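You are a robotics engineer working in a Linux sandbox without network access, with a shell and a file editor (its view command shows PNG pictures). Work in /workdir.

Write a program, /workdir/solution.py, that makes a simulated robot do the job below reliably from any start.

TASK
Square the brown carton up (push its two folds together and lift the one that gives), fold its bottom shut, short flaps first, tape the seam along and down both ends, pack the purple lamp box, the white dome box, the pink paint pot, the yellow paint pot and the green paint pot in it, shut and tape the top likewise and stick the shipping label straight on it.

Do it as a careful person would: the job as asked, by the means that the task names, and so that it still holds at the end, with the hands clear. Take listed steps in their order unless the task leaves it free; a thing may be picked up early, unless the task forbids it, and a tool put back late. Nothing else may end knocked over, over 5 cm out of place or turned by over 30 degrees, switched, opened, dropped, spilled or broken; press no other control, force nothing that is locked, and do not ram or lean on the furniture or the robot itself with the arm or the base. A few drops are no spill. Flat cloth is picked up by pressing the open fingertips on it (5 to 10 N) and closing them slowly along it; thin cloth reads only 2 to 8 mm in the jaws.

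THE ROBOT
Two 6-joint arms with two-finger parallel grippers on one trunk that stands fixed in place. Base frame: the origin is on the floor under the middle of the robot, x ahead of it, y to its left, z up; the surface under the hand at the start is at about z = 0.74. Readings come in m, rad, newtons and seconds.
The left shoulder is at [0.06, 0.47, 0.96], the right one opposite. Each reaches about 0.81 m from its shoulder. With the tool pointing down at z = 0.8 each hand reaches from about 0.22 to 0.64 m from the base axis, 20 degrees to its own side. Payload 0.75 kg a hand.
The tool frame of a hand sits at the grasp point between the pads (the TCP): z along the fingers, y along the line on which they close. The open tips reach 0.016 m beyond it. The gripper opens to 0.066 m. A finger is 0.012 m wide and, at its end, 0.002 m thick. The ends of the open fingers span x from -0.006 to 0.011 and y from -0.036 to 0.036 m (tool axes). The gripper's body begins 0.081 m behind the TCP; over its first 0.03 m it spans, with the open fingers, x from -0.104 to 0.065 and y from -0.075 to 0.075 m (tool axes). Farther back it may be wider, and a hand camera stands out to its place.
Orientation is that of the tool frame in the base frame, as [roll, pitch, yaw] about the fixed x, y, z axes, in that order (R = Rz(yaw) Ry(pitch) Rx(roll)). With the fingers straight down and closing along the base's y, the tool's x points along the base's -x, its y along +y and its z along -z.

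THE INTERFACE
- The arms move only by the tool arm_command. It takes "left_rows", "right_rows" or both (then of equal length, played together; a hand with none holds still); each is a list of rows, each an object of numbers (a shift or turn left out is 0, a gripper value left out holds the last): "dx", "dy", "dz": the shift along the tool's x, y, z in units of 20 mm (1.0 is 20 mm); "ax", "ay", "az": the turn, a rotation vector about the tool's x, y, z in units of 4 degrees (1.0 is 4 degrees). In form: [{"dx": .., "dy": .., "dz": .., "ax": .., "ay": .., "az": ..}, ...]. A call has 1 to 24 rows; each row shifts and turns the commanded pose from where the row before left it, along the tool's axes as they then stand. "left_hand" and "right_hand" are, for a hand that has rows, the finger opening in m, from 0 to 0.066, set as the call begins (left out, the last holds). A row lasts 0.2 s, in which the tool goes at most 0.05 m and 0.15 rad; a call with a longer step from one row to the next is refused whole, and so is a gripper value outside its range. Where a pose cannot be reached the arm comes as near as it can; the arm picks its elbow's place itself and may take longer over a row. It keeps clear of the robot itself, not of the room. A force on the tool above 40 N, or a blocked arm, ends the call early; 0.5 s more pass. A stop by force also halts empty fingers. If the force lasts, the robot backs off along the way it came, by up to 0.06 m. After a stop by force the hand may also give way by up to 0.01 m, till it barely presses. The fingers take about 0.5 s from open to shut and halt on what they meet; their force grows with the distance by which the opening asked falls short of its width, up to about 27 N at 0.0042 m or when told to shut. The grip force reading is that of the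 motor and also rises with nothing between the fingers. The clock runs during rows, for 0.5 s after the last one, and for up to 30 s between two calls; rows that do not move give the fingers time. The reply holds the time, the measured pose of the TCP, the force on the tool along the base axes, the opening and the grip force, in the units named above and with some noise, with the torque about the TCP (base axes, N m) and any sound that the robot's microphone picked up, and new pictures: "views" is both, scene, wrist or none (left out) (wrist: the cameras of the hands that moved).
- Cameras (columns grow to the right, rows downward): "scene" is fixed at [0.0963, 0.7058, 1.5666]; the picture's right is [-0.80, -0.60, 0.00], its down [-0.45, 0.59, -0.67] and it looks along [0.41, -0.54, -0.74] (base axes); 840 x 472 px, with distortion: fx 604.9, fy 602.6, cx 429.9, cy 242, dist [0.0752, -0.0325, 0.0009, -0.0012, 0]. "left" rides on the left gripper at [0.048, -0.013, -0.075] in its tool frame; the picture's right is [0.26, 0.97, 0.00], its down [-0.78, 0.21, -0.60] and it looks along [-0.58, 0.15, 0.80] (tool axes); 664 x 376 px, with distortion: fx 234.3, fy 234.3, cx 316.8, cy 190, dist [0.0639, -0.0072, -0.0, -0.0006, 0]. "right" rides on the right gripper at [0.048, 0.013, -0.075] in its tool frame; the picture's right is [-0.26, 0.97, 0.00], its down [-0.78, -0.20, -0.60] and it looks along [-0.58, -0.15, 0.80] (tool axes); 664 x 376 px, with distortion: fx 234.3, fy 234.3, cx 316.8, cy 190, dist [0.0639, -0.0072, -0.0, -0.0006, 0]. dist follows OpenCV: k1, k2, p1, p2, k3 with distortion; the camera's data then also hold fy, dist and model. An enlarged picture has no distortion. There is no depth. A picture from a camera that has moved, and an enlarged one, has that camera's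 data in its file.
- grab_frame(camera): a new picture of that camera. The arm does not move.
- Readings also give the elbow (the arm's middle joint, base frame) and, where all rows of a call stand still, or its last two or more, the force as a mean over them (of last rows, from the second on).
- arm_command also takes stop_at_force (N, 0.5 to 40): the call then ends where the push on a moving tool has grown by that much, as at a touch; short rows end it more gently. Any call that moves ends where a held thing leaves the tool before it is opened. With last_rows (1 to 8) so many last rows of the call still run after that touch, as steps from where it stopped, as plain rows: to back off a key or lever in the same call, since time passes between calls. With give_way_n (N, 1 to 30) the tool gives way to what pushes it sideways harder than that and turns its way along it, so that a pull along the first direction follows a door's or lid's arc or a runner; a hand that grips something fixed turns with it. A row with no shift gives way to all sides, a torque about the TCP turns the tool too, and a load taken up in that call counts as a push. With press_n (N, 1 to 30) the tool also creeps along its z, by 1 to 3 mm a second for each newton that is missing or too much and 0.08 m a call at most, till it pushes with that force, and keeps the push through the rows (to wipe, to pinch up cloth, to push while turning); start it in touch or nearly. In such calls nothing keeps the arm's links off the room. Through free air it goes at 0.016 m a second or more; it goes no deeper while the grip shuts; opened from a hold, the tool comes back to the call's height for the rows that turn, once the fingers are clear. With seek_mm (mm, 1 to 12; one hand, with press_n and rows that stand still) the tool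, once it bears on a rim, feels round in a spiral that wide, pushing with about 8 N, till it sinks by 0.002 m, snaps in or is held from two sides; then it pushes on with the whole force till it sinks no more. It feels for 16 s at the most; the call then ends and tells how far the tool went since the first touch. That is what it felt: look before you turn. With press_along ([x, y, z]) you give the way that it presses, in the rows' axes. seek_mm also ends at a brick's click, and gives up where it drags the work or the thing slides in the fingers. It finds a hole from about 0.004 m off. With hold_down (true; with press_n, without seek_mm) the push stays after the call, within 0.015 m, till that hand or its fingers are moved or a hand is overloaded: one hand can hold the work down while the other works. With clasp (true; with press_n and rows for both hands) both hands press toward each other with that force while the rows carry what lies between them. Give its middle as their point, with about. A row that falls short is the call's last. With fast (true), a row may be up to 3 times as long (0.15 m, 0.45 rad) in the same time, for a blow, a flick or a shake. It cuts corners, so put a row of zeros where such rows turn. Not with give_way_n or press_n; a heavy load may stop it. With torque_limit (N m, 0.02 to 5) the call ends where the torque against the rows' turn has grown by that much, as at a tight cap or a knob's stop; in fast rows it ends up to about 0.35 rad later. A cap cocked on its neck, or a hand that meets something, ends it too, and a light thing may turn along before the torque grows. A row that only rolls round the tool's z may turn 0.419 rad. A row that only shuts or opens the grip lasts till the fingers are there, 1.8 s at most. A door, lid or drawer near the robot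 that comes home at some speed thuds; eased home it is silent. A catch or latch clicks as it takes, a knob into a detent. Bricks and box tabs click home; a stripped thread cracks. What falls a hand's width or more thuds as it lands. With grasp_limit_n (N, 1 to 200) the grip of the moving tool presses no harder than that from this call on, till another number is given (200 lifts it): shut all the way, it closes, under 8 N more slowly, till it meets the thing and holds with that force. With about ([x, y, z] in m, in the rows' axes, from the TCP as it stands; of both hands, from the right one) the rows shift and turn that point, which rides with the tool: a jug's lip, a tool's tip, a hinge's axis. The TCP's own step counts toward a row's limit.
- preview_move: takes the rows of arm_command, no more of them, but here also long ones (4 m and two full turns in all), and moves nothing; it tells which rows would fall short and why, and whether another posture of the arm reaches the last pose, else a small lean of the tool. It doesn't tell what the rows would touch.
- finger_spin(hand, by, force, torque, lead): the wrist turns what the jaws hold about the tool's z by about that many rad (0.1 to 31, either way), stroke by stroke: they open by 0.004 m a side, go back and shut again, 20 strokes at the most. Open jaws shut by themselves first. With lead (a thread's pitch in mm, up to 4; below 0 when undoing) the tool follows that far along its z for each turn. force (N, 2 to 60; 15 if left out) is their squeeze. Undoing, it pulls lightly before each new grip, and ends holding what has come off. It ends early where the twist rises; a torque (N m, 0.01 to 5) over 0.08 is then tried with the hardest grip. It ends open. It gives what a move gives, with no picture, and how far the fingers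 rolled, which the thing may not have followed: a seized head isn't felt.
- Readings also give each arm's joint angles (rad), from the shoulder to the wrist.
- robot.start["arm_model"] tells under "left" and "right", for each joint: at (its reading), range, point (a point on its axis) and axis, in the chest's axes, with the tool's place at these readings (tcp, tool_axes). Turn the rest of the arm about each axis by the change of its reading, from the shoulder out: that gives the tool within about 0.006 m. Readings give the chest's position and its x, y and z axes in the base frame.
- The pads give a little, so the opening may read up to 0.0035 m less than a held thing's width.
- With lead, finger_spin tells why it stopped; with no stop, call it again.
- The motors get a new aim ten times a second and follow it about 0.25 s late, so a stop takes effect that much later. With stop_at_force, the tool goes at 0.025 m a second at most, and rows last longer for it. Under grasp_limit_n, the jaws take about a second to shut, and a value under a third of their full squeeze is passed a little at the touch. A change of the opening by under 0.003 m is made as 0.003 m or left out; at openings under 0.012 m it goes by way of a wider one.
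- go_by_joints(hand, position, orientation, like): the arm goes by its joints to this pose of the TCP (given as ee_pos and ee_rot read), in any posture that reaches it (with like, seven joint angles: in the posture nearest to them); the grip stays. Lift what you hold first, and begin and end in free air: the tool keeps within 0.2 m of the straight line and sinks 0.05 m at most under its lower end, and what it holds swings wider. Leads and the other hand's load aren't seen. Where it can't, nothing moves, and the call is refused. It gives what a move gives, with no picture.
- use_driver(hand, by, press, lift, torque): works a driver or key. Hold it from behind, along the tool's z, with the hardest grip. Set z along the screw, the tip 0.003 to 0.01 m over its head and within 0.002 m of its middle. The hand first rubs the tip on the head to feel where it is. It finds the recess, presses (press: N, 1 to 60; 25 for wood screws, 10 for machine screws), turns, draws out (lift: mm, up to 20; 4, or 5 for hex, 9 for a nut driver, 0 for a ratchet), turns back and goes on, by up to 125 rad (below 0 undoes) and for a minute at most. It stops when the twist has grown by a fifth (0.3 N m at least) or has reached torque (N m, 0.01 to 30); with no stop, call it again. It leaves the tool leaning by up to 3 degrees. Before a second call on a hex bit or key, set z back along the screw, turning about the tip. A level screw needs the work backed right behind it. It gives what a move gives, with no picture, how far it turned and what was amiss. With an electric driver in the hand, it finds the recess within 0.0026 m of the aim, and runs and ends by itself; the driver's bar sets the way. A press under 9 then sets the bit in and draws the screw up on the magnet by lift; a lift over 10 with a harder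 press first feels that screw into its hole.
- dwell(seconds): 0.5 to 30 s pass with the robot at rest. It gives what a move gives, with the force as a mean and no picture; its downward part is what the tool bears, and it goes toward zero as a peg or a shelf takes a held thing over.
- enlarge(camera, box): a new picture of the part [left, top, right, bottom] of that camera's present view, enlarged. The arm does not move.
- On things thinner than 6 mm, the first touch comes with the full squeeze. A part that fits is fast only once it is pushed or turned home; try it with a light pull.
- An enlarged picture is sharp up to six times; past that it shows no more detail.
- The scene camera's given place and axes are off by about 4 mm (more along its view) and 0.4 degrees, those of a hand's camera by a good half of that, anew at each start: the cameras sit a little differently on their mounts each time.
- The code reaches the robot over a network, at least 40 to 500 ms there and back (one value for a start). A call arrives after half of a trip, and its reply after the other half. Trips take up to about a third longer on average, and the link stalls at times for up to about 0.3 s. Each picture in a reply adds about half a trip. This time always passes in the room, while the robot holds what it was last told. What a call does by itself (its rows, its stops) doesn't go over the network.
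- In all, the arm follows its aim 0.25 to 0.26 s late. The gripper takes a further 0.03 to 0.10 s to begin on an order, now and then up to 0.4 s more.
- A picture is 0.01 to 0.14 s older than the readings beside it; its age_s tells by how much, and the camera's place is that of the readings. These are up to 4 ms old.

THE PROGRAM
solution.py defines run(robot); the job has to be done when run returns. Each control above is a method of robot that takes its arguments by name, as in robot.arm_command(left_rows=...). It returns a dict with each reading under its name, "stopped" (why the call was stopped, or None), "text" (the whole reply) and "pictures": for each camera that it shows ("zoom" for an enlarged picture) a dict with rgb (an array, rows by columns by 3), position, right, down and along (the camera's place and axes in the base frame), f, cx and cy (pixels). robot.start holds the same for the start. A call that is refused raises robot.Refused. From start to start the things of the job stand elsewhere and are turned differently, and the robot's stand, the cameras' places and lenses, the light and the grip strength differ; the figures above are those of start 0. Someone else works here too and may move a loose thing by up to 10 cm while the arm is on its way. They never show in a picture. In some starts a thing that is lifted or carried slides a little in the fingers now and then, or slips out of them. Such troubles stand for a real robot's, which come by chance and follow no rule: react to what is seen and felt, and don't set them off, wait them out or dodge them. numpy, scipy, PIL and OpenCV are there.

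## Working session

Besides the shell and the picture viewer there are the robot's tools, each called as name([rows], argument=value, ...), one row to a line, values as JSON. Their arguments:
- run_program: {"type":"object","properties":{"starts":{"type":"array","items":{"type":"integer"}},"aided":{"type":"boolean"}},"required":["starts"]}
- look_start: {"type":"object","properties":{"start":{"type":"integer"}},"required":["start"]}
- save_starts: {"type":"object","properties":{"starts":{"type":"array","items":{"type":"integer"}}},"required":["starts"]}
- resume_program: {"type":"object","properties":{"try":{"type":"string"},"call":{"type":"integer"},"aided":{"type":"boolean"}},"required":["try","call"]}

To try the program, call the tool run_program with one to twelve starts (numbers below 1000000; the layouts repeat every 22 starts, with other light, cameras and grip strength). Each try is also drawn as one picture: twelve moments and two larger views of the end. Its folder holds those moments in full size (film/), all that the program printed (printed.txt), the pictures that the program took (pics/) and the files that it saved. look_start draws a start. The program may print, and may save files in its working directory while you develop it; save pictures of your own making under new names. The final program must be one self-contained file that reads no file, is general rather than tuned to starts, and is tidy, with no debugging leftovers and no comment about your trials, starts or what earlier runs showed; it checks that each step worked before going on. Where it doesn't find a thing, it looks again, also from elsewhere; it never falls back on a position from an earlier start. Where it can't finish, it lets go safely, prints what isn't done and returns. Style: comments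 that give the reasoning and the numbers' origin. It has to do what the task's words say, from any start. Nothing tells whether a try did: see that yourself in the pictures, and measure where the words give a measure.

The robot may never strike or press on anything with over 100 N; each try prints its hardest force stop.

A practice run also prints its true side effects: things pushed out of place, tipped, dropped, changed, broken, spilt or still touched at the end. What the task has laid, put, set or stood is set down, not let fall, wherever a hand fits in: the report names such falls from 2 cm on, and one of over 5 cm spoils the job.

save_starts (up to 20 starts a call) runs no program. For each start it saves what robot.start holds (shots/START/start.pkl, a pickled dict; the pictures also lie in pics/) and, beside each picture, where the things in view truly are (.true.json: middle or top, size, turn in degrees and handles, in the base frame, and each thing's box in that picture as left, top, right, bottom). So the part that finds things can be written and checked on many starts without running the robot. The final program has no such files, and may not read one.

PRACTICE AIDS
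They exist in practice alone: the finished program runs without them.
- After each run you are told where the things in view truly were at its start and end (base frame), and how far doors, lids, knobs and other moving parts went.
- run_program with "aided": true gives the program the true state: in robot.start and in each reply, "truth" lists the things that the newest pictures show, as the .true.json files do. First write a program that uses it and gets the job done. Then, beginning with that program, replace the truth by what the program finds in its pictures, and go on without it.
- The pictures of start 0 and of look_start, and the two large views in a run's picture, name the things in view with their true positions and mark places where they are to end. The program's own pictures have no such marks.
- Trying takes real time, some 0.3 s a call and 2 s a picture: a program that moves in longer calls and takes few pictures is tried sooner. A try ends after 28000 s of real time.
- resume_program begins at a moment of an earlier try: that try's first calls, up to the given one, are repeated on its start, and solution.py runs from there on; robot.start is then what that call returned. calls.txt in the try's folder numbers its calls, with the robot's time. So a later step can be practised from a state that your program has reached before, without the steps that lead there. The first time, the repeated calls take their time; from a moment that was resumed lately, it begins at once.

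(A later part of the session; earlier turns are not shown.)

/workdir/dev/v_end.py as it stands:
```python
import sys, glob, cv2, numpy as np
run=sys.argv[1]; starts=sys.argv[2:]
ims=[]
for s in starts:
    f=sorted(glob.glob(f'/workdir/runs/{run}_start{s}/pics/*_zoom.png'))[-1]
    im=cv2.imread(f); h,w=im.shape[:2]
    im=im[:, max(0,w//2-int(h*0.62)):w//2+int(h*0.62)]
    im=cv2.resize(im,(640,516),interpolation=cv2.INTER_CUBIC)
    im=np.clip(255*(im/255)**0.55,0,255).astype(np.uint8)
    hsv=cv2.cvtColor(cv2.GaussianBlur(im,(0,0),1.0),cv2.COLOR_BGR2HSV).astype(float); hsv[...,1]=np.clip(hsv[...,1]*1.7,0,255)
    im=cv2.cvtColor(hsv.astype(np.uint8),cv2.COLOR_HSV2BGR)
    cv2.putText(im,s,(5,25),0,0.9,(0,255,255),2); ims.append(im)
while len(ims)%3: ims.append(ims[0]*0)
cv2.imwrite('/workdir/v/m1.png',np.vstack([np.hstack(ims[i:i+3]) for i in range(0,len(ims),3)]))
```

View /workdir/v/m1.png

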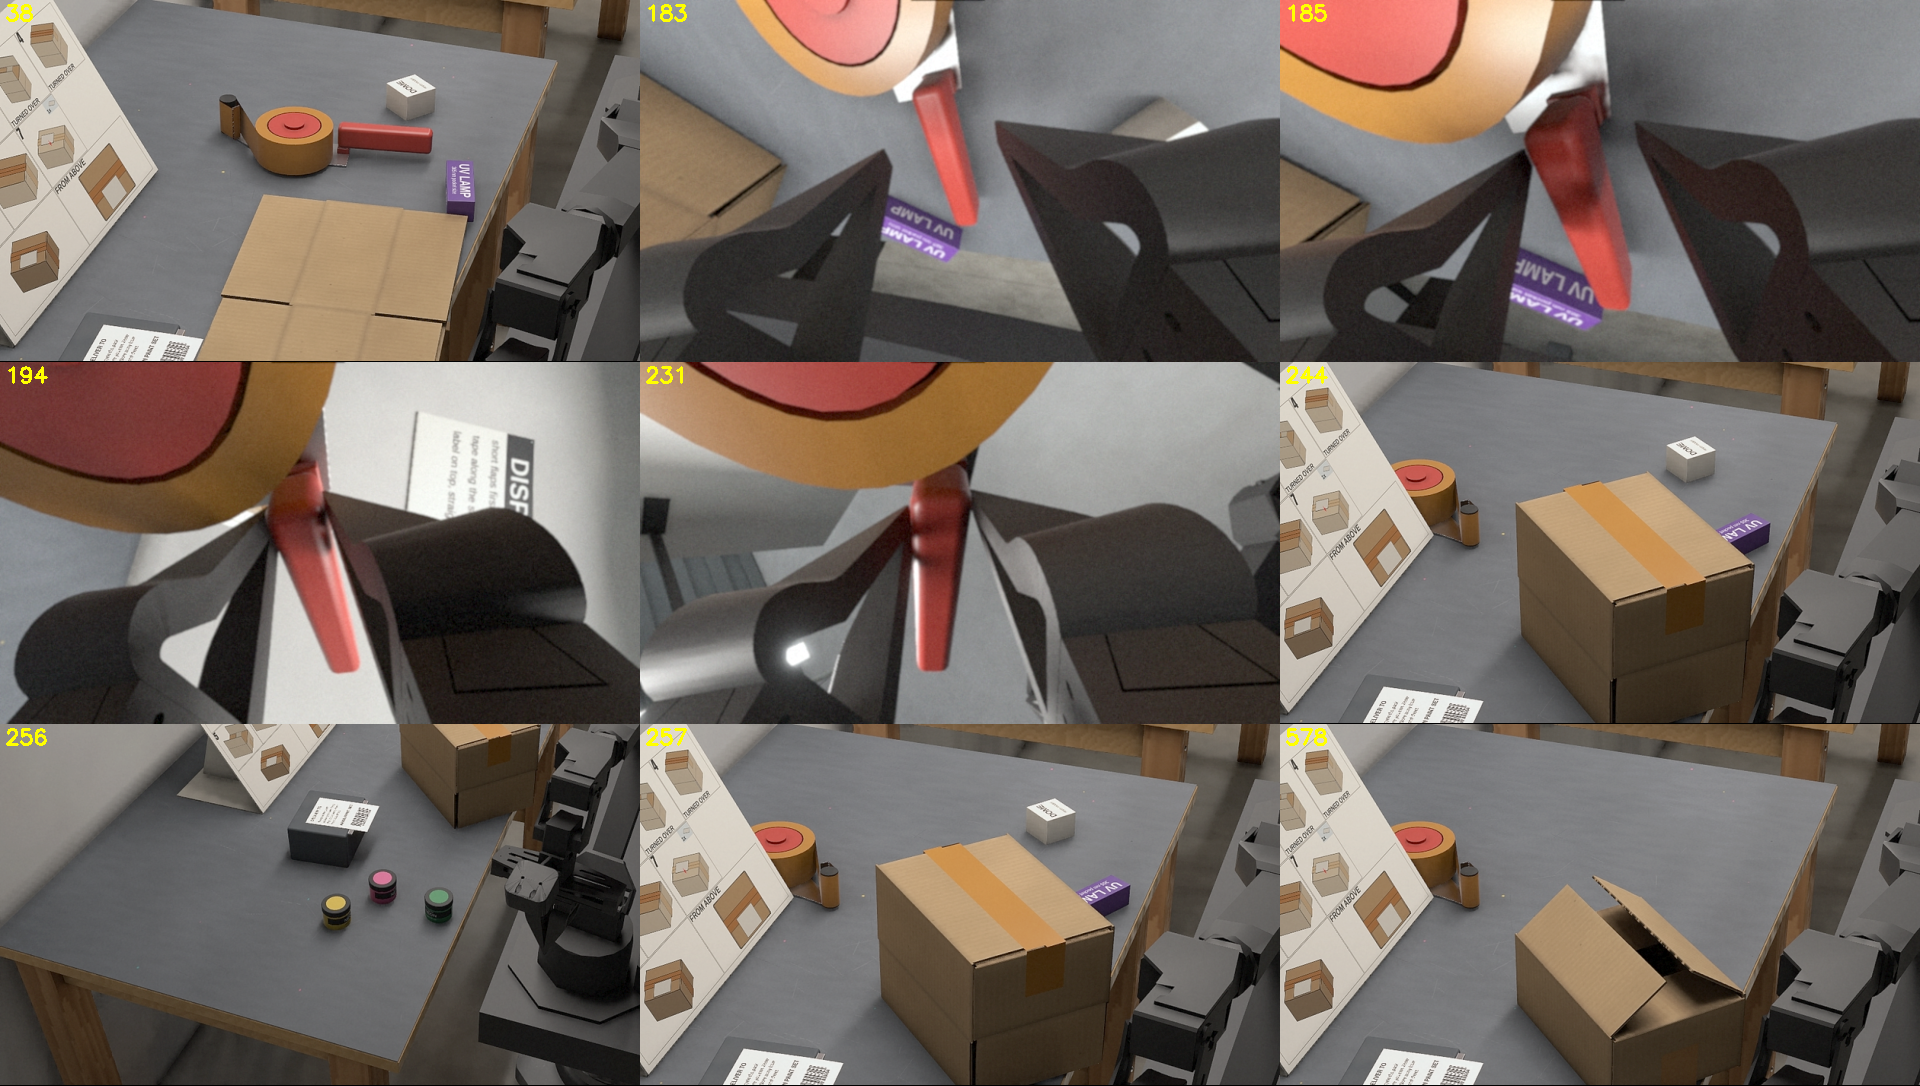

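```bash
cd /workdir && python dev/v_end.py 106 105 117 119 120 121 122 123 124 125 126 127; cmp solution.py bak/0330/solution.py && echo same
```

```text
same
```

View /workdir/v/m1.png

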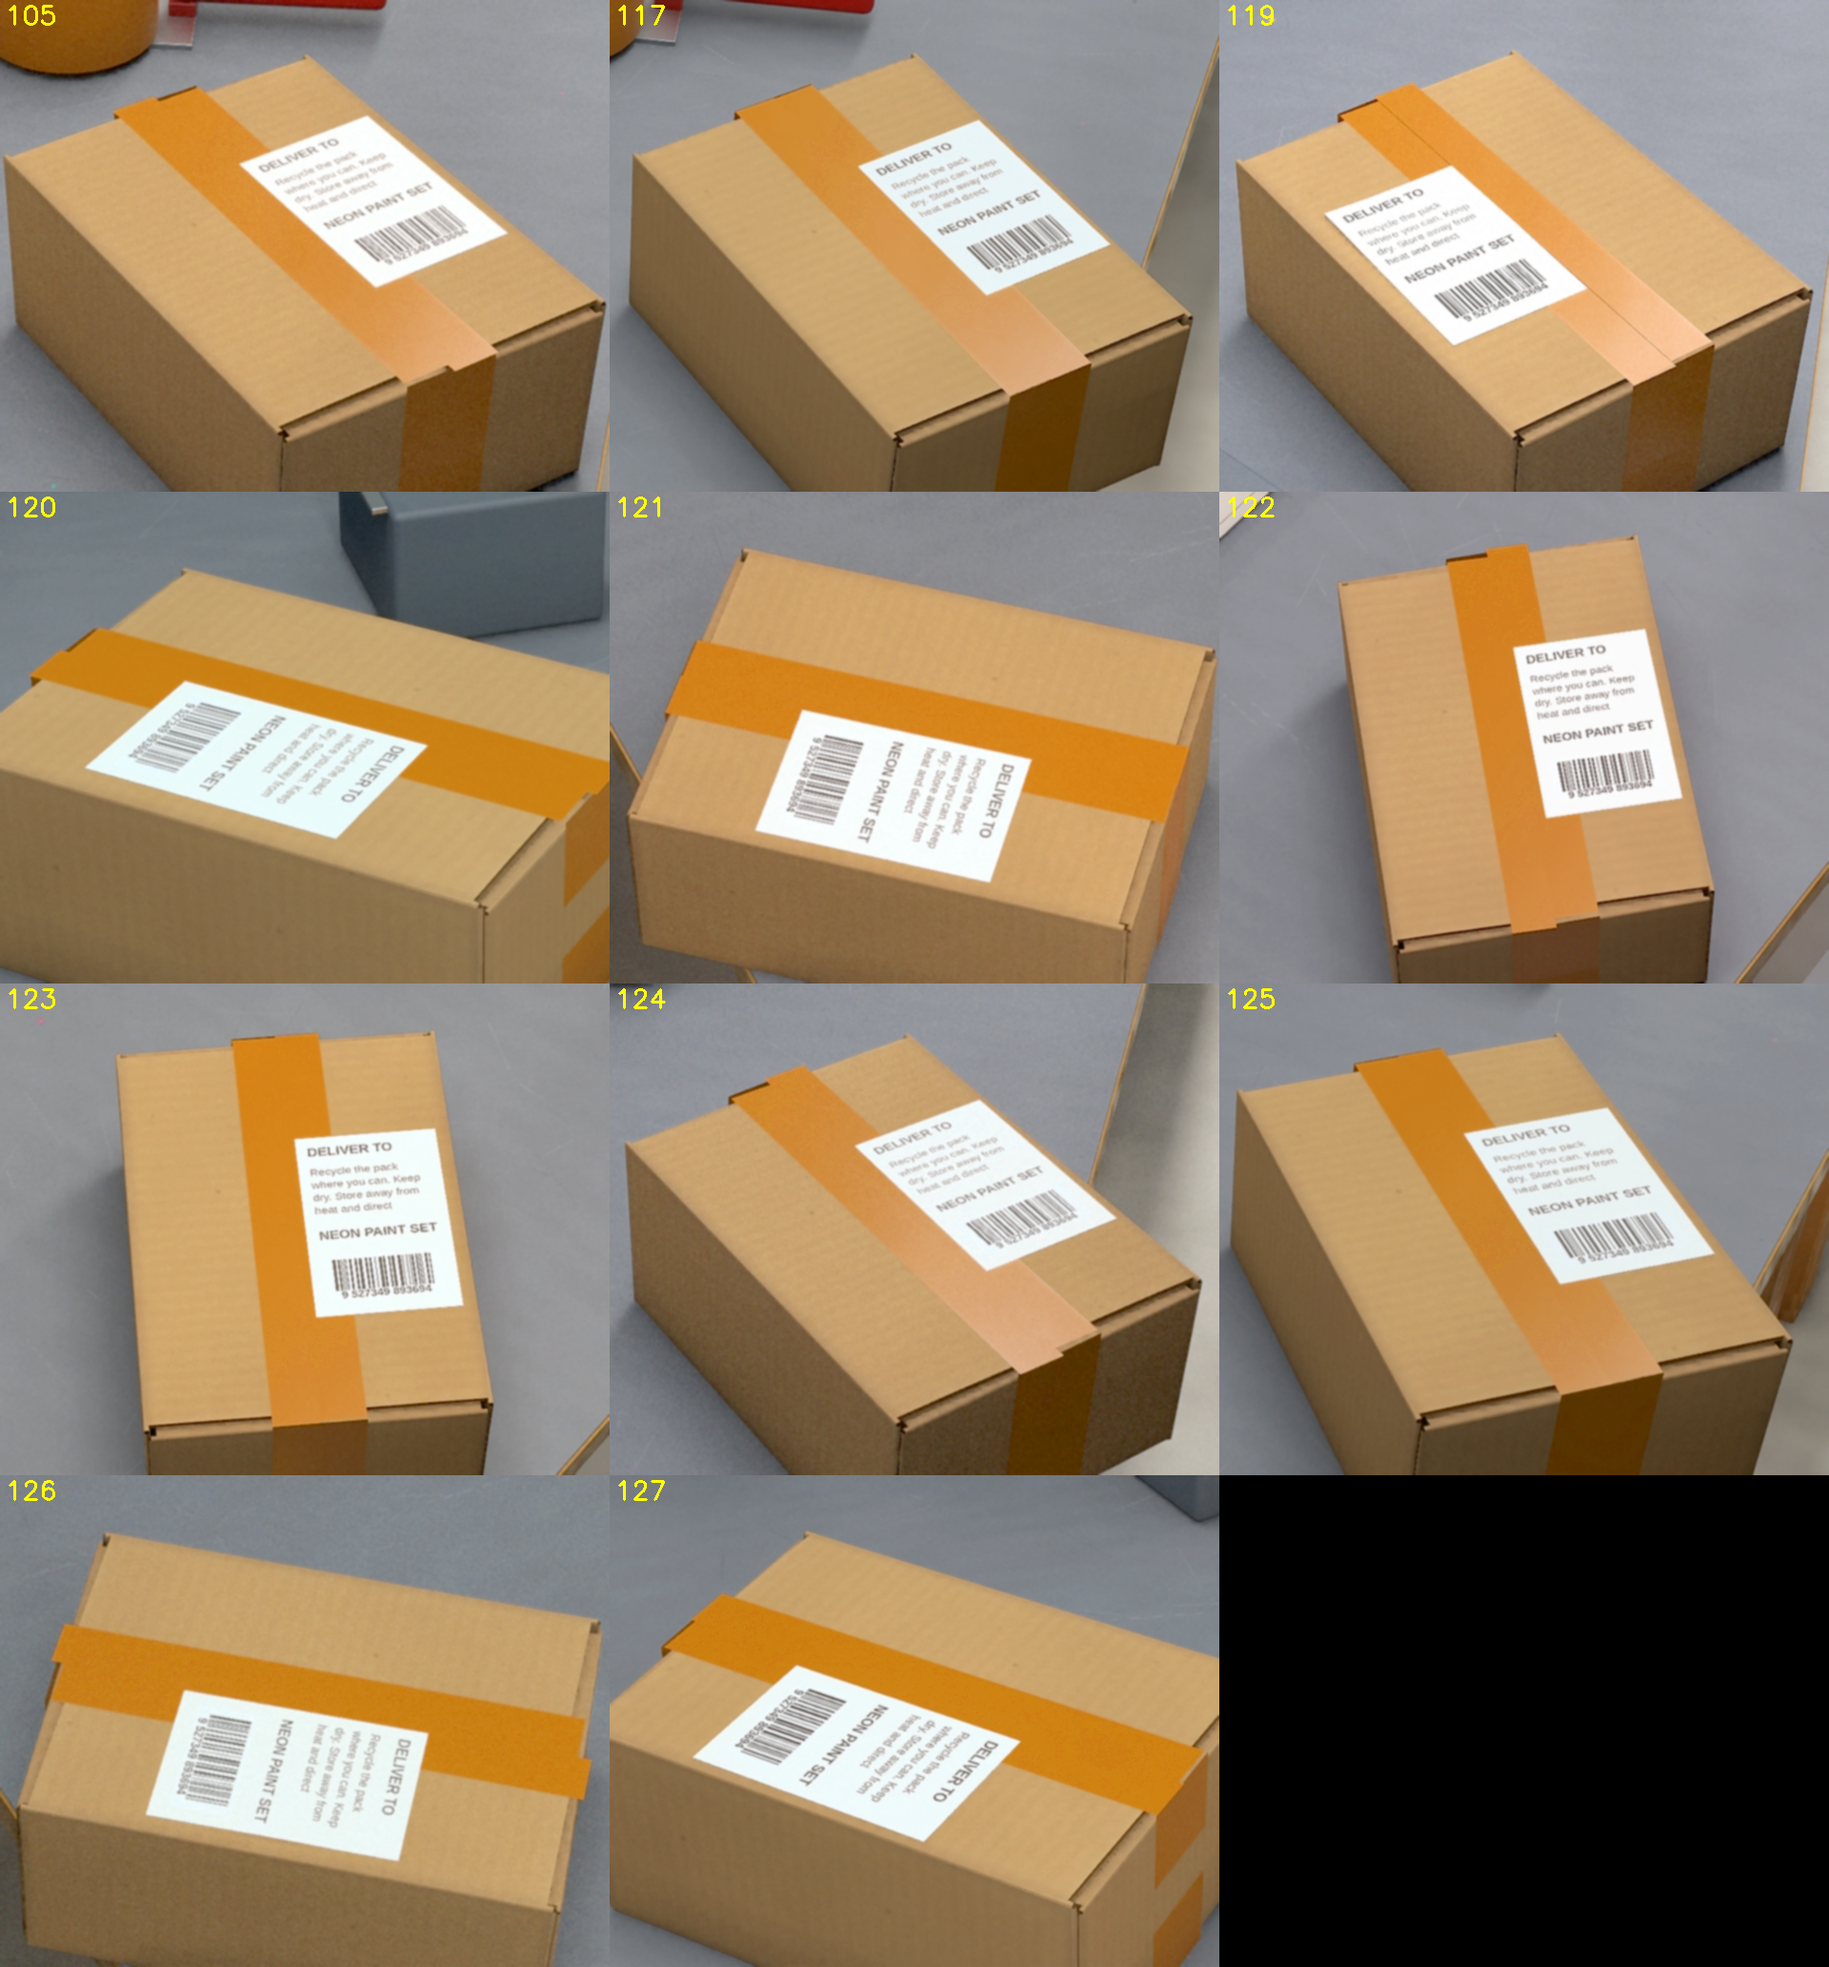

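```bash
cd /workdir && ls -d */ | head -30; ls -d runs/*106* tries/*106* 2>/dev/null | head -20; cat dev/v_end.py; cat dev/v1.py
```

```text
bak/
dev/
pics/
runs/
shots/
src/
st/
start0/
v/
runs/105_start106
runs/106_start105
runs/106_start117
runs/106_start118
runs/106_start119
runs/106_start120
runs/106_start121
runs/106_start122
runs/106_start123
runs/106_start124
runs/106_start125
runs/106_start126
runs/106_start127
import sys, glob, cv2, numpy as np
run=sys.argv[1]; starts=sys.argv[2:]
ims=[]
for s in starts:
    f=sorted(glob.glob(f'/workdir/runs/{run}_start{s}/pics/*_zoom.png'))[-1]
    im=cv2.imread(f); h,w=im.shape[:2]
    im=im[:, max(0,w//2-int(h*0.62)):w//2+int(h*0.62)]
    im=cv2.resize(im,(640,516),interpolation=cv2.INTER_CUBIC)
    im=np.clip(255*(im/255)**0.55,0,255).astype(np.uint8)
    hsv=cv2.cvtColor(cv2.GaussianBlur(im,(0,0),1.0),cv2.COLOR_BGR2HSV).astype(float); hsv[...,1]=np.clip(hsv[...,1]*1.7,0,255)
    im=cv2.cvtColor(hsv.astype(np.uint8),cv2.COLOR_HSV2BGR)
    cv2.putText(im,s,(5,25),0,0.9,(0,255,255),2); ims.append(im)
while len(ims)%3: ims.append(ims[0]*0)
cv2.imwrite('/workdir/v/m1.png',np.vstack([np.hstack(ims[i:i+3]) for i in range(0,len(ims),3)]))
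import sys; sys.path.insert(0,'/workdir/dev')
from dv import *
run=sys.argv[1]; ims=[]
for n in sys.argv[2:]:
    f=glob.glob(f'/workdir/runs/{run}/pics/{int(n):03d}_*.png')[0]; im=cv2.imread(f)[:,:,::-1]
    im=cv2.resize(im,(640,int(640*im.shape[0]/im.shape[1])),interpolation=cv2.INTER_AREA); im=np.clip(255*(im/255)**0.75,0,255).astype(np.uint8).copy()
    cv2.putText(im,n,(5,20),0,0.7,(255,255,0),2); ims.append(im)
show(ims,3 if len(ims)>4 else 2)
```

```bash
cd /workdir && cat src/l_tape.py
```

```text
# ------------------------------------------------------------------- taping

# Parts of the gun's outline that the right camera sees while holding it: the handle's end and sides and
# the hub's rim, each with the width over which it is sampled, and its weight.
HUB = circle(35, 9.3, 26, 35.5, np.arange(110, 251, 8))
GUN_MARKS = [(np.array([(-0.151, y, 0.016, -1, 0, 0, 0) for y in np.linspace(-0.024, -0.011, 6)]), 0.004, 1),
             (np.array([(x, y, 0.014, 0, k, 0, 0) for x in (-0.14, -0.12, -0.1) for y, k in ((-0.0285, -1), (-0.006, 1))]), 0.002, 0.5),
             (HUB, 0.0015, 1)]
HANDLE = rectangle((-151, -30), (-28.5, -6), 16, 38)
RIM = vec(0.140, -0.062, -0.029)         # where the roller's rim meets the table as the gun is rolled up
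# A stop is the roller's x and z over the deck, the gun's pitch, and the push along x and z. The first one is
# off the far wall, as low as the roll stays clear of the table; the tape's free end hangs 15 mm lower still.
START = (-0.158, -0.036, -152, 0, 0)


class Taping(Folding):

    def gun_on_deck(self, x, z, pitch):
        """The gun's pose with its roller's axis at x, z of the deck and its nose `pitch` degrees up."""
        R = turn(Y, pitch) @ np.c_[-X, Z, Y]
        return self.carton.deck * Pose(np.stack(np.broadcast_arrays(x, 0 * x, z), -1) - R @ ROLLER, R)

    def gun_track(self, stops, q):
        """Joint angles that lead the roller from stop to stop, and the push at each."""
        stops, track = np.array(stops, float), []
        fine = np.concatenate([stops[:1]] + [
            np.linspace(a, b, int(np.max(np.abs(b - a)[:3] / (0.012, 0.012, 5))) + 2)[1:] for a, b in zip(stops, stops[1:])])
        for x, z, pitch in fine[:, :3]:
            q = self.right.solve(self.gun_on_deck(x, z, pitch) * self.gun_held.inv(), q)
            track.append(q)
        return np.array(track), fine[:, 3:] @ self.carton.deck.R.T[[0, 2]]

    def gun_sweep(self, stops, q):
        return self.sweep("right", self.gun_track(stops, q)[0][::-3], 0.022, placed(self.gun_held, GUN))

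    def pry(self):
        """How many degrees the gun is levered round between the pads, which forces them apart. They are 12.5 mm wide."""
        opening = self.opening("right")
        self.handle_width = min(self.handle_width, opening)
        angle = np.degrees(np.arccos(self.handle_width / np.hypot(opening, 0.0125)) - np.arctan2(0.0125, opening))
        return angle if angle > 2.5 else 0.0

    def roll(self, stops, speed=0.03):
        """Lead the roller on through stops. Tells where it then is on the deck."""
        track, pushes = self.gun_track([self.stop] + stops, self.right.q)
        self.heard, self.stop = "", stops[-1]
        self.move(right=[self.right.pressing(q, push, self.gun_held(ROLLER)) for q, push in zip(track, pushes)][1:],
                  speed=speed, spin=15, hold=1)
        roll(self, np.round(self.stop, 3))
        self.holds("right", "gun")
        # The near wall levers the gun's nose down in the jaws; the top and the far wall lever it up.
        if any(self.stop[3:]):
            self.levered = -1 if self.stop[3] < 0 else 1
        self.hold_gun(self.gun_seat * Pose().turned(Z, self.levered * self.pry(), GUN_PINCH))
        return (self.carton.deck.inv() * self.at("right") * self.gun_held)(ROLLER)

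    def hold_gun(self, pose):
        self.gun_held = pose
        self.right.load, self.right.weight = placed(pose, GUN), (4.3, pose((0.015, -0.003, -0.002)))

    def see_gun(self):
        """Find how the gun has drooped and slid in the jaws, by its red hub and the far end of its handle."""
        self.holds("right", "gun")
        view = self.look("right")
        droop, slide, aside, sense = grid(np.arange(-12, 48), np.arange(-7, 8) * 0.002, np.arange(-2, 3) * 0.0015, [-1, 1])
        seats = GUN_GRIP.inv() * Pose(np.outer(slide, X)).turned(Y, droop, GUN_PINCH)
        poses = seats * Pose().turned(Z, sense * self.pry(), GUN_PINCH)
        image, seen = likeness(view, "gun"), self.at("right") * poses * Pose(np.outer(aside, Y))
        fits = sum(weight * contrast(view, [image], outline, seen, width) for outline, width, weight in GUN_MARKS)
        best = fits.argmax()
        log("see gun", round(fits[best], 2), droop[best], slide[best], aside[best], sense[best] * self.pry())
        # A true fit scores 1 to 2, a false one up to 0.7.
        if fits[best] > 0.9:
            self.gun_seat, self.levered = seats[best], sense[best]
            self.hold_gun(poses[best])
        else:
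            # If it has slid far, only its handle is left in the picture, which tells just how far.
            droop, slide, angle = grid(np.arange(-12, 48, 4), np.arange(-0.012, 0.11, 0.004), np.arange(-24, 25, 3))
            seen = self.at("right") * GUN_GRIP.inv() * Pose(np.outer(slide, X)).turned(Y, droop, GUN_PINCH).turned(Z, angle, GUN_PINCH)
            fits = sum(contrast(view, [image], HANDLE[HANDLE[:, 3] == facing], seen, 0.004) for facing in (-1, 0))
            log("slid", fits.max(), slide[fits.argmax()])
            if fits.max() > 1 and slide[fits.argmax()] > 0.016:
                self.gun_seat = GUN_GRIP.inv() * Pose(X * slide[fits.argmax()])
                self.hold_gun(self.gun_seat)
        self.held("right", "gun", "seen")

    def plan_gun(self, gun, without=()):
        """The posture over the lying gun, and the hand's poses on it and as it is rolled up on edge.

        Lifted flat, the gun would twist in all but the strongest grip; so its roller stays on the table meanwhile."""
        # The wrist stays bent upward, as in taping. For that the forearm's roll has to be off its stop, so the fingers come aslant.
        slant, swing = grid(np.arange(0, 26), np.arange(0.3, -1.3, -0.15))
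        # The shoulder cannot lift the gun further out than 0.55 m, so it is drawn in meanwhile.
        draw, grip = np.clip(np.linalg.norm((gun.p - SHOULDER["right"])[:2]) - 0.5, 0, 0.08), self.gun_held.inv()
        on = gun * Pose().turned(X, slant, GUN_PINCH) * grip
        rolled = [gun * Pose(np.outer((angle / 70) ** 2, -X * draw)) * Pose().turned(X, angle, RIM).turned(Y, angle ** 2 / 330, RIM)
                  .turned(Z, swing * (angle - slant), RIM) * grip for angle in np.maximum(slant, np.c_[[0, 25, 40, 55, 70]])]
        steps, room = stack([on * Pose(-Z * 0.08), on, *rolled, rolled[-1].shifted(Z * 0.05)]), self.obstacles("right", ["gun", *without])[1:]
        bare, laden = (self.gaps("right", room, 0.04, load) for load in ((), placed(self.gun_held, GUN)))

        def cost(q, k):
            return np.where(q[:, 4] < 0, crowding(bare(q)) + (k > 2 and crowding(laden(q), -0.01)), np.inf)
        i, track, _ = best_track(self.right, steps, cost, slant + 2 * abs(swing))
        log("gun", slant[i], swing[i], round(_, 1), track[1], track[-1])
        return track, [steps[i, k] for k in range(1, len(track))]

    def take_gun(self):
        arm, planned, self.gun_held = self.right, self.things["gun"], GUN_GRIP.inv()
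        track, way = self.plan_gun(planned)
        self.go("right", track[0], 0.05)
        take = self.see_thing("gun", "right") * way[0]
        # The fingers come down well behind the roll, and from there its hub shows just how far to go on.
        back = planned.R @ (-0.008 * X)
        self.move(right=[take.shifted(back) * Pose(-Z * 0.05), take.shifted(back)], speed=0.08)
        self.settle("right")
        view, shifts = self.look("right"), np.stack(grid(np.arange(-16, 17) * 0.0005, np.arange(-8, 9) * 0.001, [0]), -1)
        fits = contrast(view, [likeness(view, "gun")], HUB, self.things["gun"] * Pose(shifts), 0.001)
        log("hub", fits.max(), shifts[fits.argmax()])
        if fits.max() < 0.25:
            raise Trouble("the gun was moved")
        gun = self.things["gun"] * Pose(shifts[fits.argmax()])
        way = [gun * planned.inv() * pose for pose in way]
        self.move(right=way[0], speed=0.03)
        self.settle("right")
        self.grip("right", 0.0)
        self.move(right=way[1], speed=0.02)
        self.holds("right", "gun")
        self.held("right", "gun", "gripped")
        self.taken = (self.things.pop("gun"), track[0], track[1])
        if not self.gun_home or (self.gun_home.gap(gun)[0] > 0.04 and "gun" not in self.fallen):
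            self.gun_home = gun
        arm.carried, arm.trim = "gun", np.zeros(6)
        self.gun_seat, self.levered, self.handle_width = self.gun_held, -1, 0.0222
        self.hold_gun(self.gun_seat)
        self.move(right=way[2:], speed=0.06, spin=25)

    def put_gun_back(self):
        arm = self.right
        self.see_gun()
        self.go("right", self.plan_gun(self.gun_home)[0][-1])
        self.holds("right", "gun")
        # Once the table bears its roller, a gun that was levered round squares itself in the jaws again.
        self.hold_gun(self.gun_seat)
        way = self.plan_gun(self.gun_home)[1]
        self.move(right=way[-2:0:-1], speed=0.06, spin=25)
        self.held("right", "gun", "down")
        arm.unload()
        self.things["gun"], self.gun_held = self.gun_home, GUN_GRIP.inv()
        self.move(right=way[0], speed=0.02, widths={"right": self.opening("right") + 0.008})
        self.grip("right", 0.05)
        self.move(right=way[0] * Pose(-Z * 0.07), speed=0.08)
        self.things["gun"] = find_thing("gun", [self.look("right")], self.gun_home) or self.gun_home
        log("gun home", self.gun_home.gap(self.things["gun"]))
        if self.gun_astray():
            self.fallen.add("gun")

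    def gun_astray(self):
        """Whether it lies well over half of the allowed 5 cm or 30 degrees from its place."""
        distance, angle = self.gun_home.gap(self.things["gun"])
        return distance > 0.03 or angle > 18

    def start_strip(self):
        """Press the roller on the far wall till the tape is heard to run off. Tells the wall's place and the push."""
        self.stop = START
        self.save("pre")
        self.roll([START])
        for k, force in enumerate((5, 7, 9, 11)):
            x = self.roll([(-0.136, START[1] + 0.002 * k + dz, START[2], force, 0) for dz in (0, 0.004)])[0]
            if "rip" in self.heard:
                return np.clip(x, -0.142, -0.13), force
        self.roll([START])
        raise Trouble("the tape does not take")

    def run_tape(self, stops, speed=0.03):
        """Roll on with the tape stuck down. It tears where the roller goes far without pressing it on."""
        place = self.roll(stops, speed)
        if "snap" in self.heard:
            raise Trouble("the tape tore")
        return place

    def lay_tail(self, z):
        """Take the roller round the near corner and down the wall. Tells the place that it was last aimed at."""
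        # It has to come at the wall below the corner, or it rides up over it.
        high = self.run_tape([(0.128, z + 0.002, -62, 0, 0), (0.146, 0.008, -42, 0, 0), (0.148, -0.014, -27, 0, 0)])[2] + 0.014
        x, z = 0.139, -0.014 - np.clip(high, -0.006, 0.015)
        self.save("air")
        # The hand has to stay above the platform, so the wall has a long lever on the gun, and a weak grip gives way.
        # It grows firmer as it does so: the hand turns on after the gun until the push holds.
        for _ in range(9):
            before = x, self.pry()
            x = np.clip(self.run_tape([(x, z, -27, -6, 0)])[0], 0.126, 0.155)
            if abs(x - before[0]) < 0.003 and self.pry() - before[1] < 1.5:
                break
        self.run_tape([(x, z - 0.016, -27, -6, 0)])
        self.run_tape([(x, -0.046, -27, -6, 0)])
        return x, -0.046

    def cut_strip(self, x, z):
        """Tip the gun forward on the near wall till its blade is heard to part the tape."""
        for force in (3.5, 6):
            for pitch in (44, 52, 58, 64):
                a = np.radians(pitch)
                self.roll([(x + max(0, 0.025 * np.sin(a) - 0.011 * np.cos(a) - 0.012), z, -pitch, -force, 0)])
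                if "snap" in self.heard:
                    self.roll([(x + 0.035, z + 0.01, -pitch, 0, 0)])
                    return
            self.roll([(x, z, -27, -6, 0)])
        raise Trouble("the tape was not cut")

    def lay_strip(self):
        """Lay one strip from down the far end, along the seam, to down the near end, and cut it."""
        middle = (-0.03, 0.012, -90, 0, 0)
        first = [START, (-0.136, -0.007, -157, 0, 0), (-0.124, 0.02, -130, 0, 0), (-0.105, 0.012, -105, 0, 0), middle]
        second = [middle, (0.116, 0.012, -76, 0, 0), (0.146, 0.008, -42, 0, 0),
                  (0.136, -0.014, -27, 0, 0), (0.136, -0.046, -27, 0, 0), (0.15, -0.046, -60, 0, 0)]
        q = min(postures("right", self.gun_on_deck(np.array(START[0]), *START[1:3]) * GUN_GRIP), key=lambda q: q[4])
        self.hold_down("left", [(x, 0, 0) for x in (0.05, 0.065, 0.08, 0.095)], OPEN, 18, self.gun_sweep(first, q), 0.075)
        self.note("hold")
        self.take_gun()
        self.go("right", self.gun_track([np.add(START, (-0.005, 0.05, 0, 0, 0))], q)[0][0])
        self.see_gun()
        distance, angle = self.gun_seat.gap(GUN_GRIP.inv())
        if distance > 0.025 or angle > 10:
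            raise Trouble("the gun has shifted in the jaws")
        self.move(right=self.gun_track(first + second, q)[0][0], speed=0.06)
        x, force = self.start_strip()
        self.run_tape([(x, -0.007, -157, force, 0), (x, 0.008, -145, 5, 0)])
        self.run_tape([(x + 0.012, 0.021, -128, 0, 0), (x + 0.028, 0.019, -108, 0, 0)])
        z = np.clip(self.run_tape([(x + 0.034, 0.012, -98, 0, -10)])[2], 0.008, 0.014)
        self.run_tape([(-0.06, z, -90, 0, -10), (-0.03, z, -90, 0, -10)], 0.04)
        # The strip holds the flaps by now, so the left hand can step aside and only keep the carton from sliding.
        self.let_go("left")
        self.hold_down("left", [(x, y, 0) for x in (0.02, 0.05, 0.08) for y in (-0.052, -0.064)], 0.0, 16,
                       self.gun_sweep(second, self.right.q), 0.03, loose=False)
        self.note("hold2")
        self.save("hop")
        self.run_tape([(0.03, z, -86, 0, -10), (0.07, z, -82, 0, -10)], 0.04)
        self.run_tape([(0.116, z, -76, 0, -9)], 0.04)
        self.cut_strip(*self.lay_tail(z))

    def tape(self):
        flaps = [(wall, self.carton.end_up) for wall in LONG_WALLS]
        # A trouble after the cut calls for no second strip.
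        if not self.strip_laid:
            try:
                self.plan_gun(self.things["gun"])
            except NoRoom:            # goods may stand in the way of the hand
                self.clear(WORK_SPACE + self.sweep("right", self.plan_gun(self.things["gun"], ITEMS)[0], 0.05, placed(self.gun_held, GUN)))
                self.park("right")
            try:
                self.lay_strip()
            except Trouble:
                self.carton = self.carton.folded(dict.fromkeys(flaps, CREASED))
                raise
            self.strip_laid = True
            self.move(right=self.right.aim.shifted(Z * 0.07), speed=0.08)
            self.let_go("left")
            self.park("left")
            self.put_gun_back()
        if self.gun_astray() and self.tries < 4:
            self.take_gun()
            self.put_gun_back()
        self.park("right")
        # Loose flaps spring back to 53 degrees. Shut ones hardly show in the outline, and may read as low as 69.
        self.carton = self.carton.folded(dict.fromkeys(flaps, 80))
        self.see_carton()
        self.strip_laid = False
        if min(self.upper_flaps()) < 63:
            raise Trouble("the tape does not hold the flaps")
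        self.carton = self.carton.folded(dict.fromkeys(flaps, 90))
```

```bash
cd /workdir && ls runs/106_start126 runs/106_start126/film; cat runs/106_start126/printed.txt | tail -20; ls runs/106_start126/pics | grep -v json | tail -70 | tr '\n' ' '
```

```text
runs/106_start126:
calls.txt
film
film.png
pics
printed.txt
solution.py

runs/106_start126/film:
00_0s.png
01_39s.png
02_124s.png
03_174s.png
04_251s.png
05_371s.png
06_582s.png
07_807s.png
08_997s.png
09_1172s.png
10_1449s.png
11_1626s.png
The carton is packed, taped and labelled.
292_zoom.png 293_zoom.png 294_zoom.png 295_zoom.png 297_right.png 303_right.png 315_right.png 318_zoom.png 319_zoom.png 320_zoom.png 323_right.png 326_right.png 339_right.png 342_zoom.png 343_zoom.png 344_zoom.png 346_left.png 352_left.png 364_left.png 367_zoom.png 368_zoom.png 369_zoom.png 372_left.png 377_left.png 391_left.png 394_zoom.png 395_zoom.png 396_zoom.png 399_left.png 404_left.png 420_left.png 422_zoom.png 423_zoom.png 424_zoom.png 428_left.png 448_zoom.png 449_zoom.png 450_zoom.png 454_left.png 475_zoom.png 476_zoom.png 477_zoom.png 480_left.png 484_zoom.png 485_zoom.png 486_zoom.png 491_zoom.png 502_zoom.png 503_zoom.png 504_zoom.png 505_zoom.png 506_zoom.png 507_zoom.png 517_zoom.png 528_zoom.png 529_zoom.png 530_zoom.png 532_zoom.png 538_right.png 543_right.png 556_right.png 590_right.png 600_right.png 605_zoom.png 606_zoom.png 607_zoom.png 608_zoom.png 610_left.png 622_zoom.png 647_zoom.png 
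```

```bash
cd /workdir && sed -n 170,200p runs/106_start118/calls.txt | cut -c1-260; cat runs/106_start118/printed.txt | head -40
```

```text
170 459.8 s arm_command
171 461.8 s arm_command
172 470.1 s arm_command
173 473.3 s arm_command
174 474.7 s arm_command
175 476.3 s arm_command
176 478.1 s arm_command
177 483.2 s arm_command
178 486.8 s arm_command
179 491.9 s arm_command
180 497.1 s arm_command
181 499.7 s arm_command
182 502.1 s arm_command
183 504.3 s arm_command
184 506.4 s arm_command
185 508.8 s arm_command
186 511.4 s arm_command
187 515.0 s arm_command
188 517.8 s arm_command
189 521.1 s arm_command
190 523.7 s arm_command
191 525.8 s arm_command
192 529.0 s arm_command
193 532.2 s arm_command
194 532.3 s grab_frame
195 535.3 s arm_command
196 539.7 s arm_command
197 540.5 s go_by_joints
198 541.3 s go_by_joints
199 542.5 s arm_command
200 544.5 s arm_command
Trouble: a move was stopped (stopped in row 19 (right hand): the held thing left the tool; the commanded pose is now the measured one).
Trouble: the right hand finds no room.
Trouble: the right hand finds no room.
Trouble: the right hand finds no room.
Trouble: the right hand finds no room.
Trouble: the right hand finds no room.
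Trouble: the right hand finds no room.
Trouble: the right hand finds no room.
Trouble: the right hand finds no room.
Trouble: the right hand finds no room.
Trouble: the right hand finds no room.
Stopped, as the step failed each time. Not done: tape the top, stick the label on.
```

```bash
cd /workdir && cat src/p_job.py; cat src/0_head.txt
```

```text
# ------------------------------------------------------------------ the job

TRIES = 7


class Job(Labelling):

    def withdraw(self):
        """Let go of everything safely and bring the hands clear."""
        for hand in HANDS:
            arm = self.arms[hand]
            if arm.carried and not self.has(hand, arm.carried):
                # It has slipped out, and is to be looked for below the hand.
                self.fallen.add(arm.carried)
                below = self.taken[0].shifted((arm.aim.p - forward(hand, self.taken[2]).p) * [1, 1, 0])
                inside = self.carton.deck.inv() * below
                if self.carton.shut and self.carton.end_up > 0 and arm.carried in ITEMS and (np.abs(inside.p[:2]) < (LONG / 2, WIDE / 2)).all():
                    self.packed[arm.carried] = inside.shifted(2 * BOARD * Z)
                else:
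                    self.things[arm.carried] = below
                arm.unload()
            if np.abs(arm.q - self.rests[hand]).max() > 0.2 and not arm.carried:
                arm.unload()
                self.grip(hand, min(self.opening(hand) + 0.012, OPEN))
                self.back_off(hand)
        for hand in HANDS:
            if self.arms[hand].carried:
                self.back_off(hand)
                self.park(OTHER[hand])
                if self.arms[hand].carried == "gun":
                    self.put_gun_back()
                else:
                    self.set_down(hand, *self.taken)

    def back_off(self, hand):
        """Draw a hand back along its fingers or upward, whichever has more room."""
        arm, here = self.arms[hand], self.at(hand)
        outward = np.array([unit(Z * up - here.R[:, 2] * (1 - up)) for up in ((1,) if arm.carried else (0, 0.3, 0.6, 1))])
        gaps = self.gaps(hand, self.obstacles(hand), self.opening(hand))
        try:
            track = best_track(arm, stack([here.shifted(outward * way) for way in (0.02, 0.06)]),
                               lambda q, k: 4 - 100 * gaps(q), near=50 * arm.q)[1]
            self.move(**{hand: forward(hand, track[-1])}, speed=0.06)
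        except Trouble:
            pass

    def attempt(self, step, *arguments):
        """Do a step from a fresh look at the table; if it goes wrong, let go and begin it again."""
        self.leeway = 0.0
        for self.tries in range(TRIES):
            try:
                if self.tries:
                    self.withdraw()
                self.look_round()
                self.save(f"{step.__name__}{''.join(map(str, arguments))}_{self.carton.end_up * self.carton.stands}_{self.tries}")
                if step != self.square:
                    self.clear(WORK_SPACE)
                return step(*arguments)
            except Trouble as trouble:
                print(f"Trouble: {trouble}.")
                self.trouble(trouble)
                if isinstance(trouble, NoRoom):
                    self.leeway = min(self.leeway + 0.004, 0.012)
        raise Trouble("the step failed each time")

    def steps(self):
        """What is to be done, in order: its words, its method and that method's arguments."""
        def shutting(end):
            return [(f"fold the short {end} flaps", self.fold_short_flaps), (f"fold the long {end} flaps", self.fold_long_flaps),
                    (f"tape the {end}", self.tape)]
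        return [("square the carton", self.square), ("stand it bottom up", self.stand_up, -1), *shutting("bottom"),
                ("lay it on its side", self.lay_down), ("stand it upright", self.stand_up, 1), ("spread its long flaps", self.splay),
                *[(f"pack the {name} {'box' if name in ('lamp', 'dome') else 'pot'}", self.pack, name) for name in ITEMS],
                ("move the goods clear of the flaps", self.make_way), *shutting("top"), ("stick the label on", self.label)]


def run(robot):
    job = Job(robot)
    steps = job.steps()
    try:
        job.survey()
        while steps:
            job.attempt(*steps[0][1:])
            steps.pop(0)
        print("The carton is packed, taped and labelled.")
    except Trouble as trouble:
        print(f"Stopped, as {trouble}. Not done: {', '.join(step[0] for step in steps)}.")
        with suppress(Trouble):
            job.withdraw()
            for hand in HANDS:
                job.park(hand)
"""Make up a carton, pack it, tape it and label it, with two soft arms and three cameras.

The arms' readings are off by degrees, so the arms and the cameras are first calibrated on the flat
carton. Every step then begins with a fresh look at the table, plans its motions on a model of boxes,
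and checks by sight, touch or sound that it worked. A step that did not is let go of and begun again.
"""
```

```bash
cd /workdir && python dev/v1.py 106_start126 556 590 600 605 610 647
```

```text
(no output)
```

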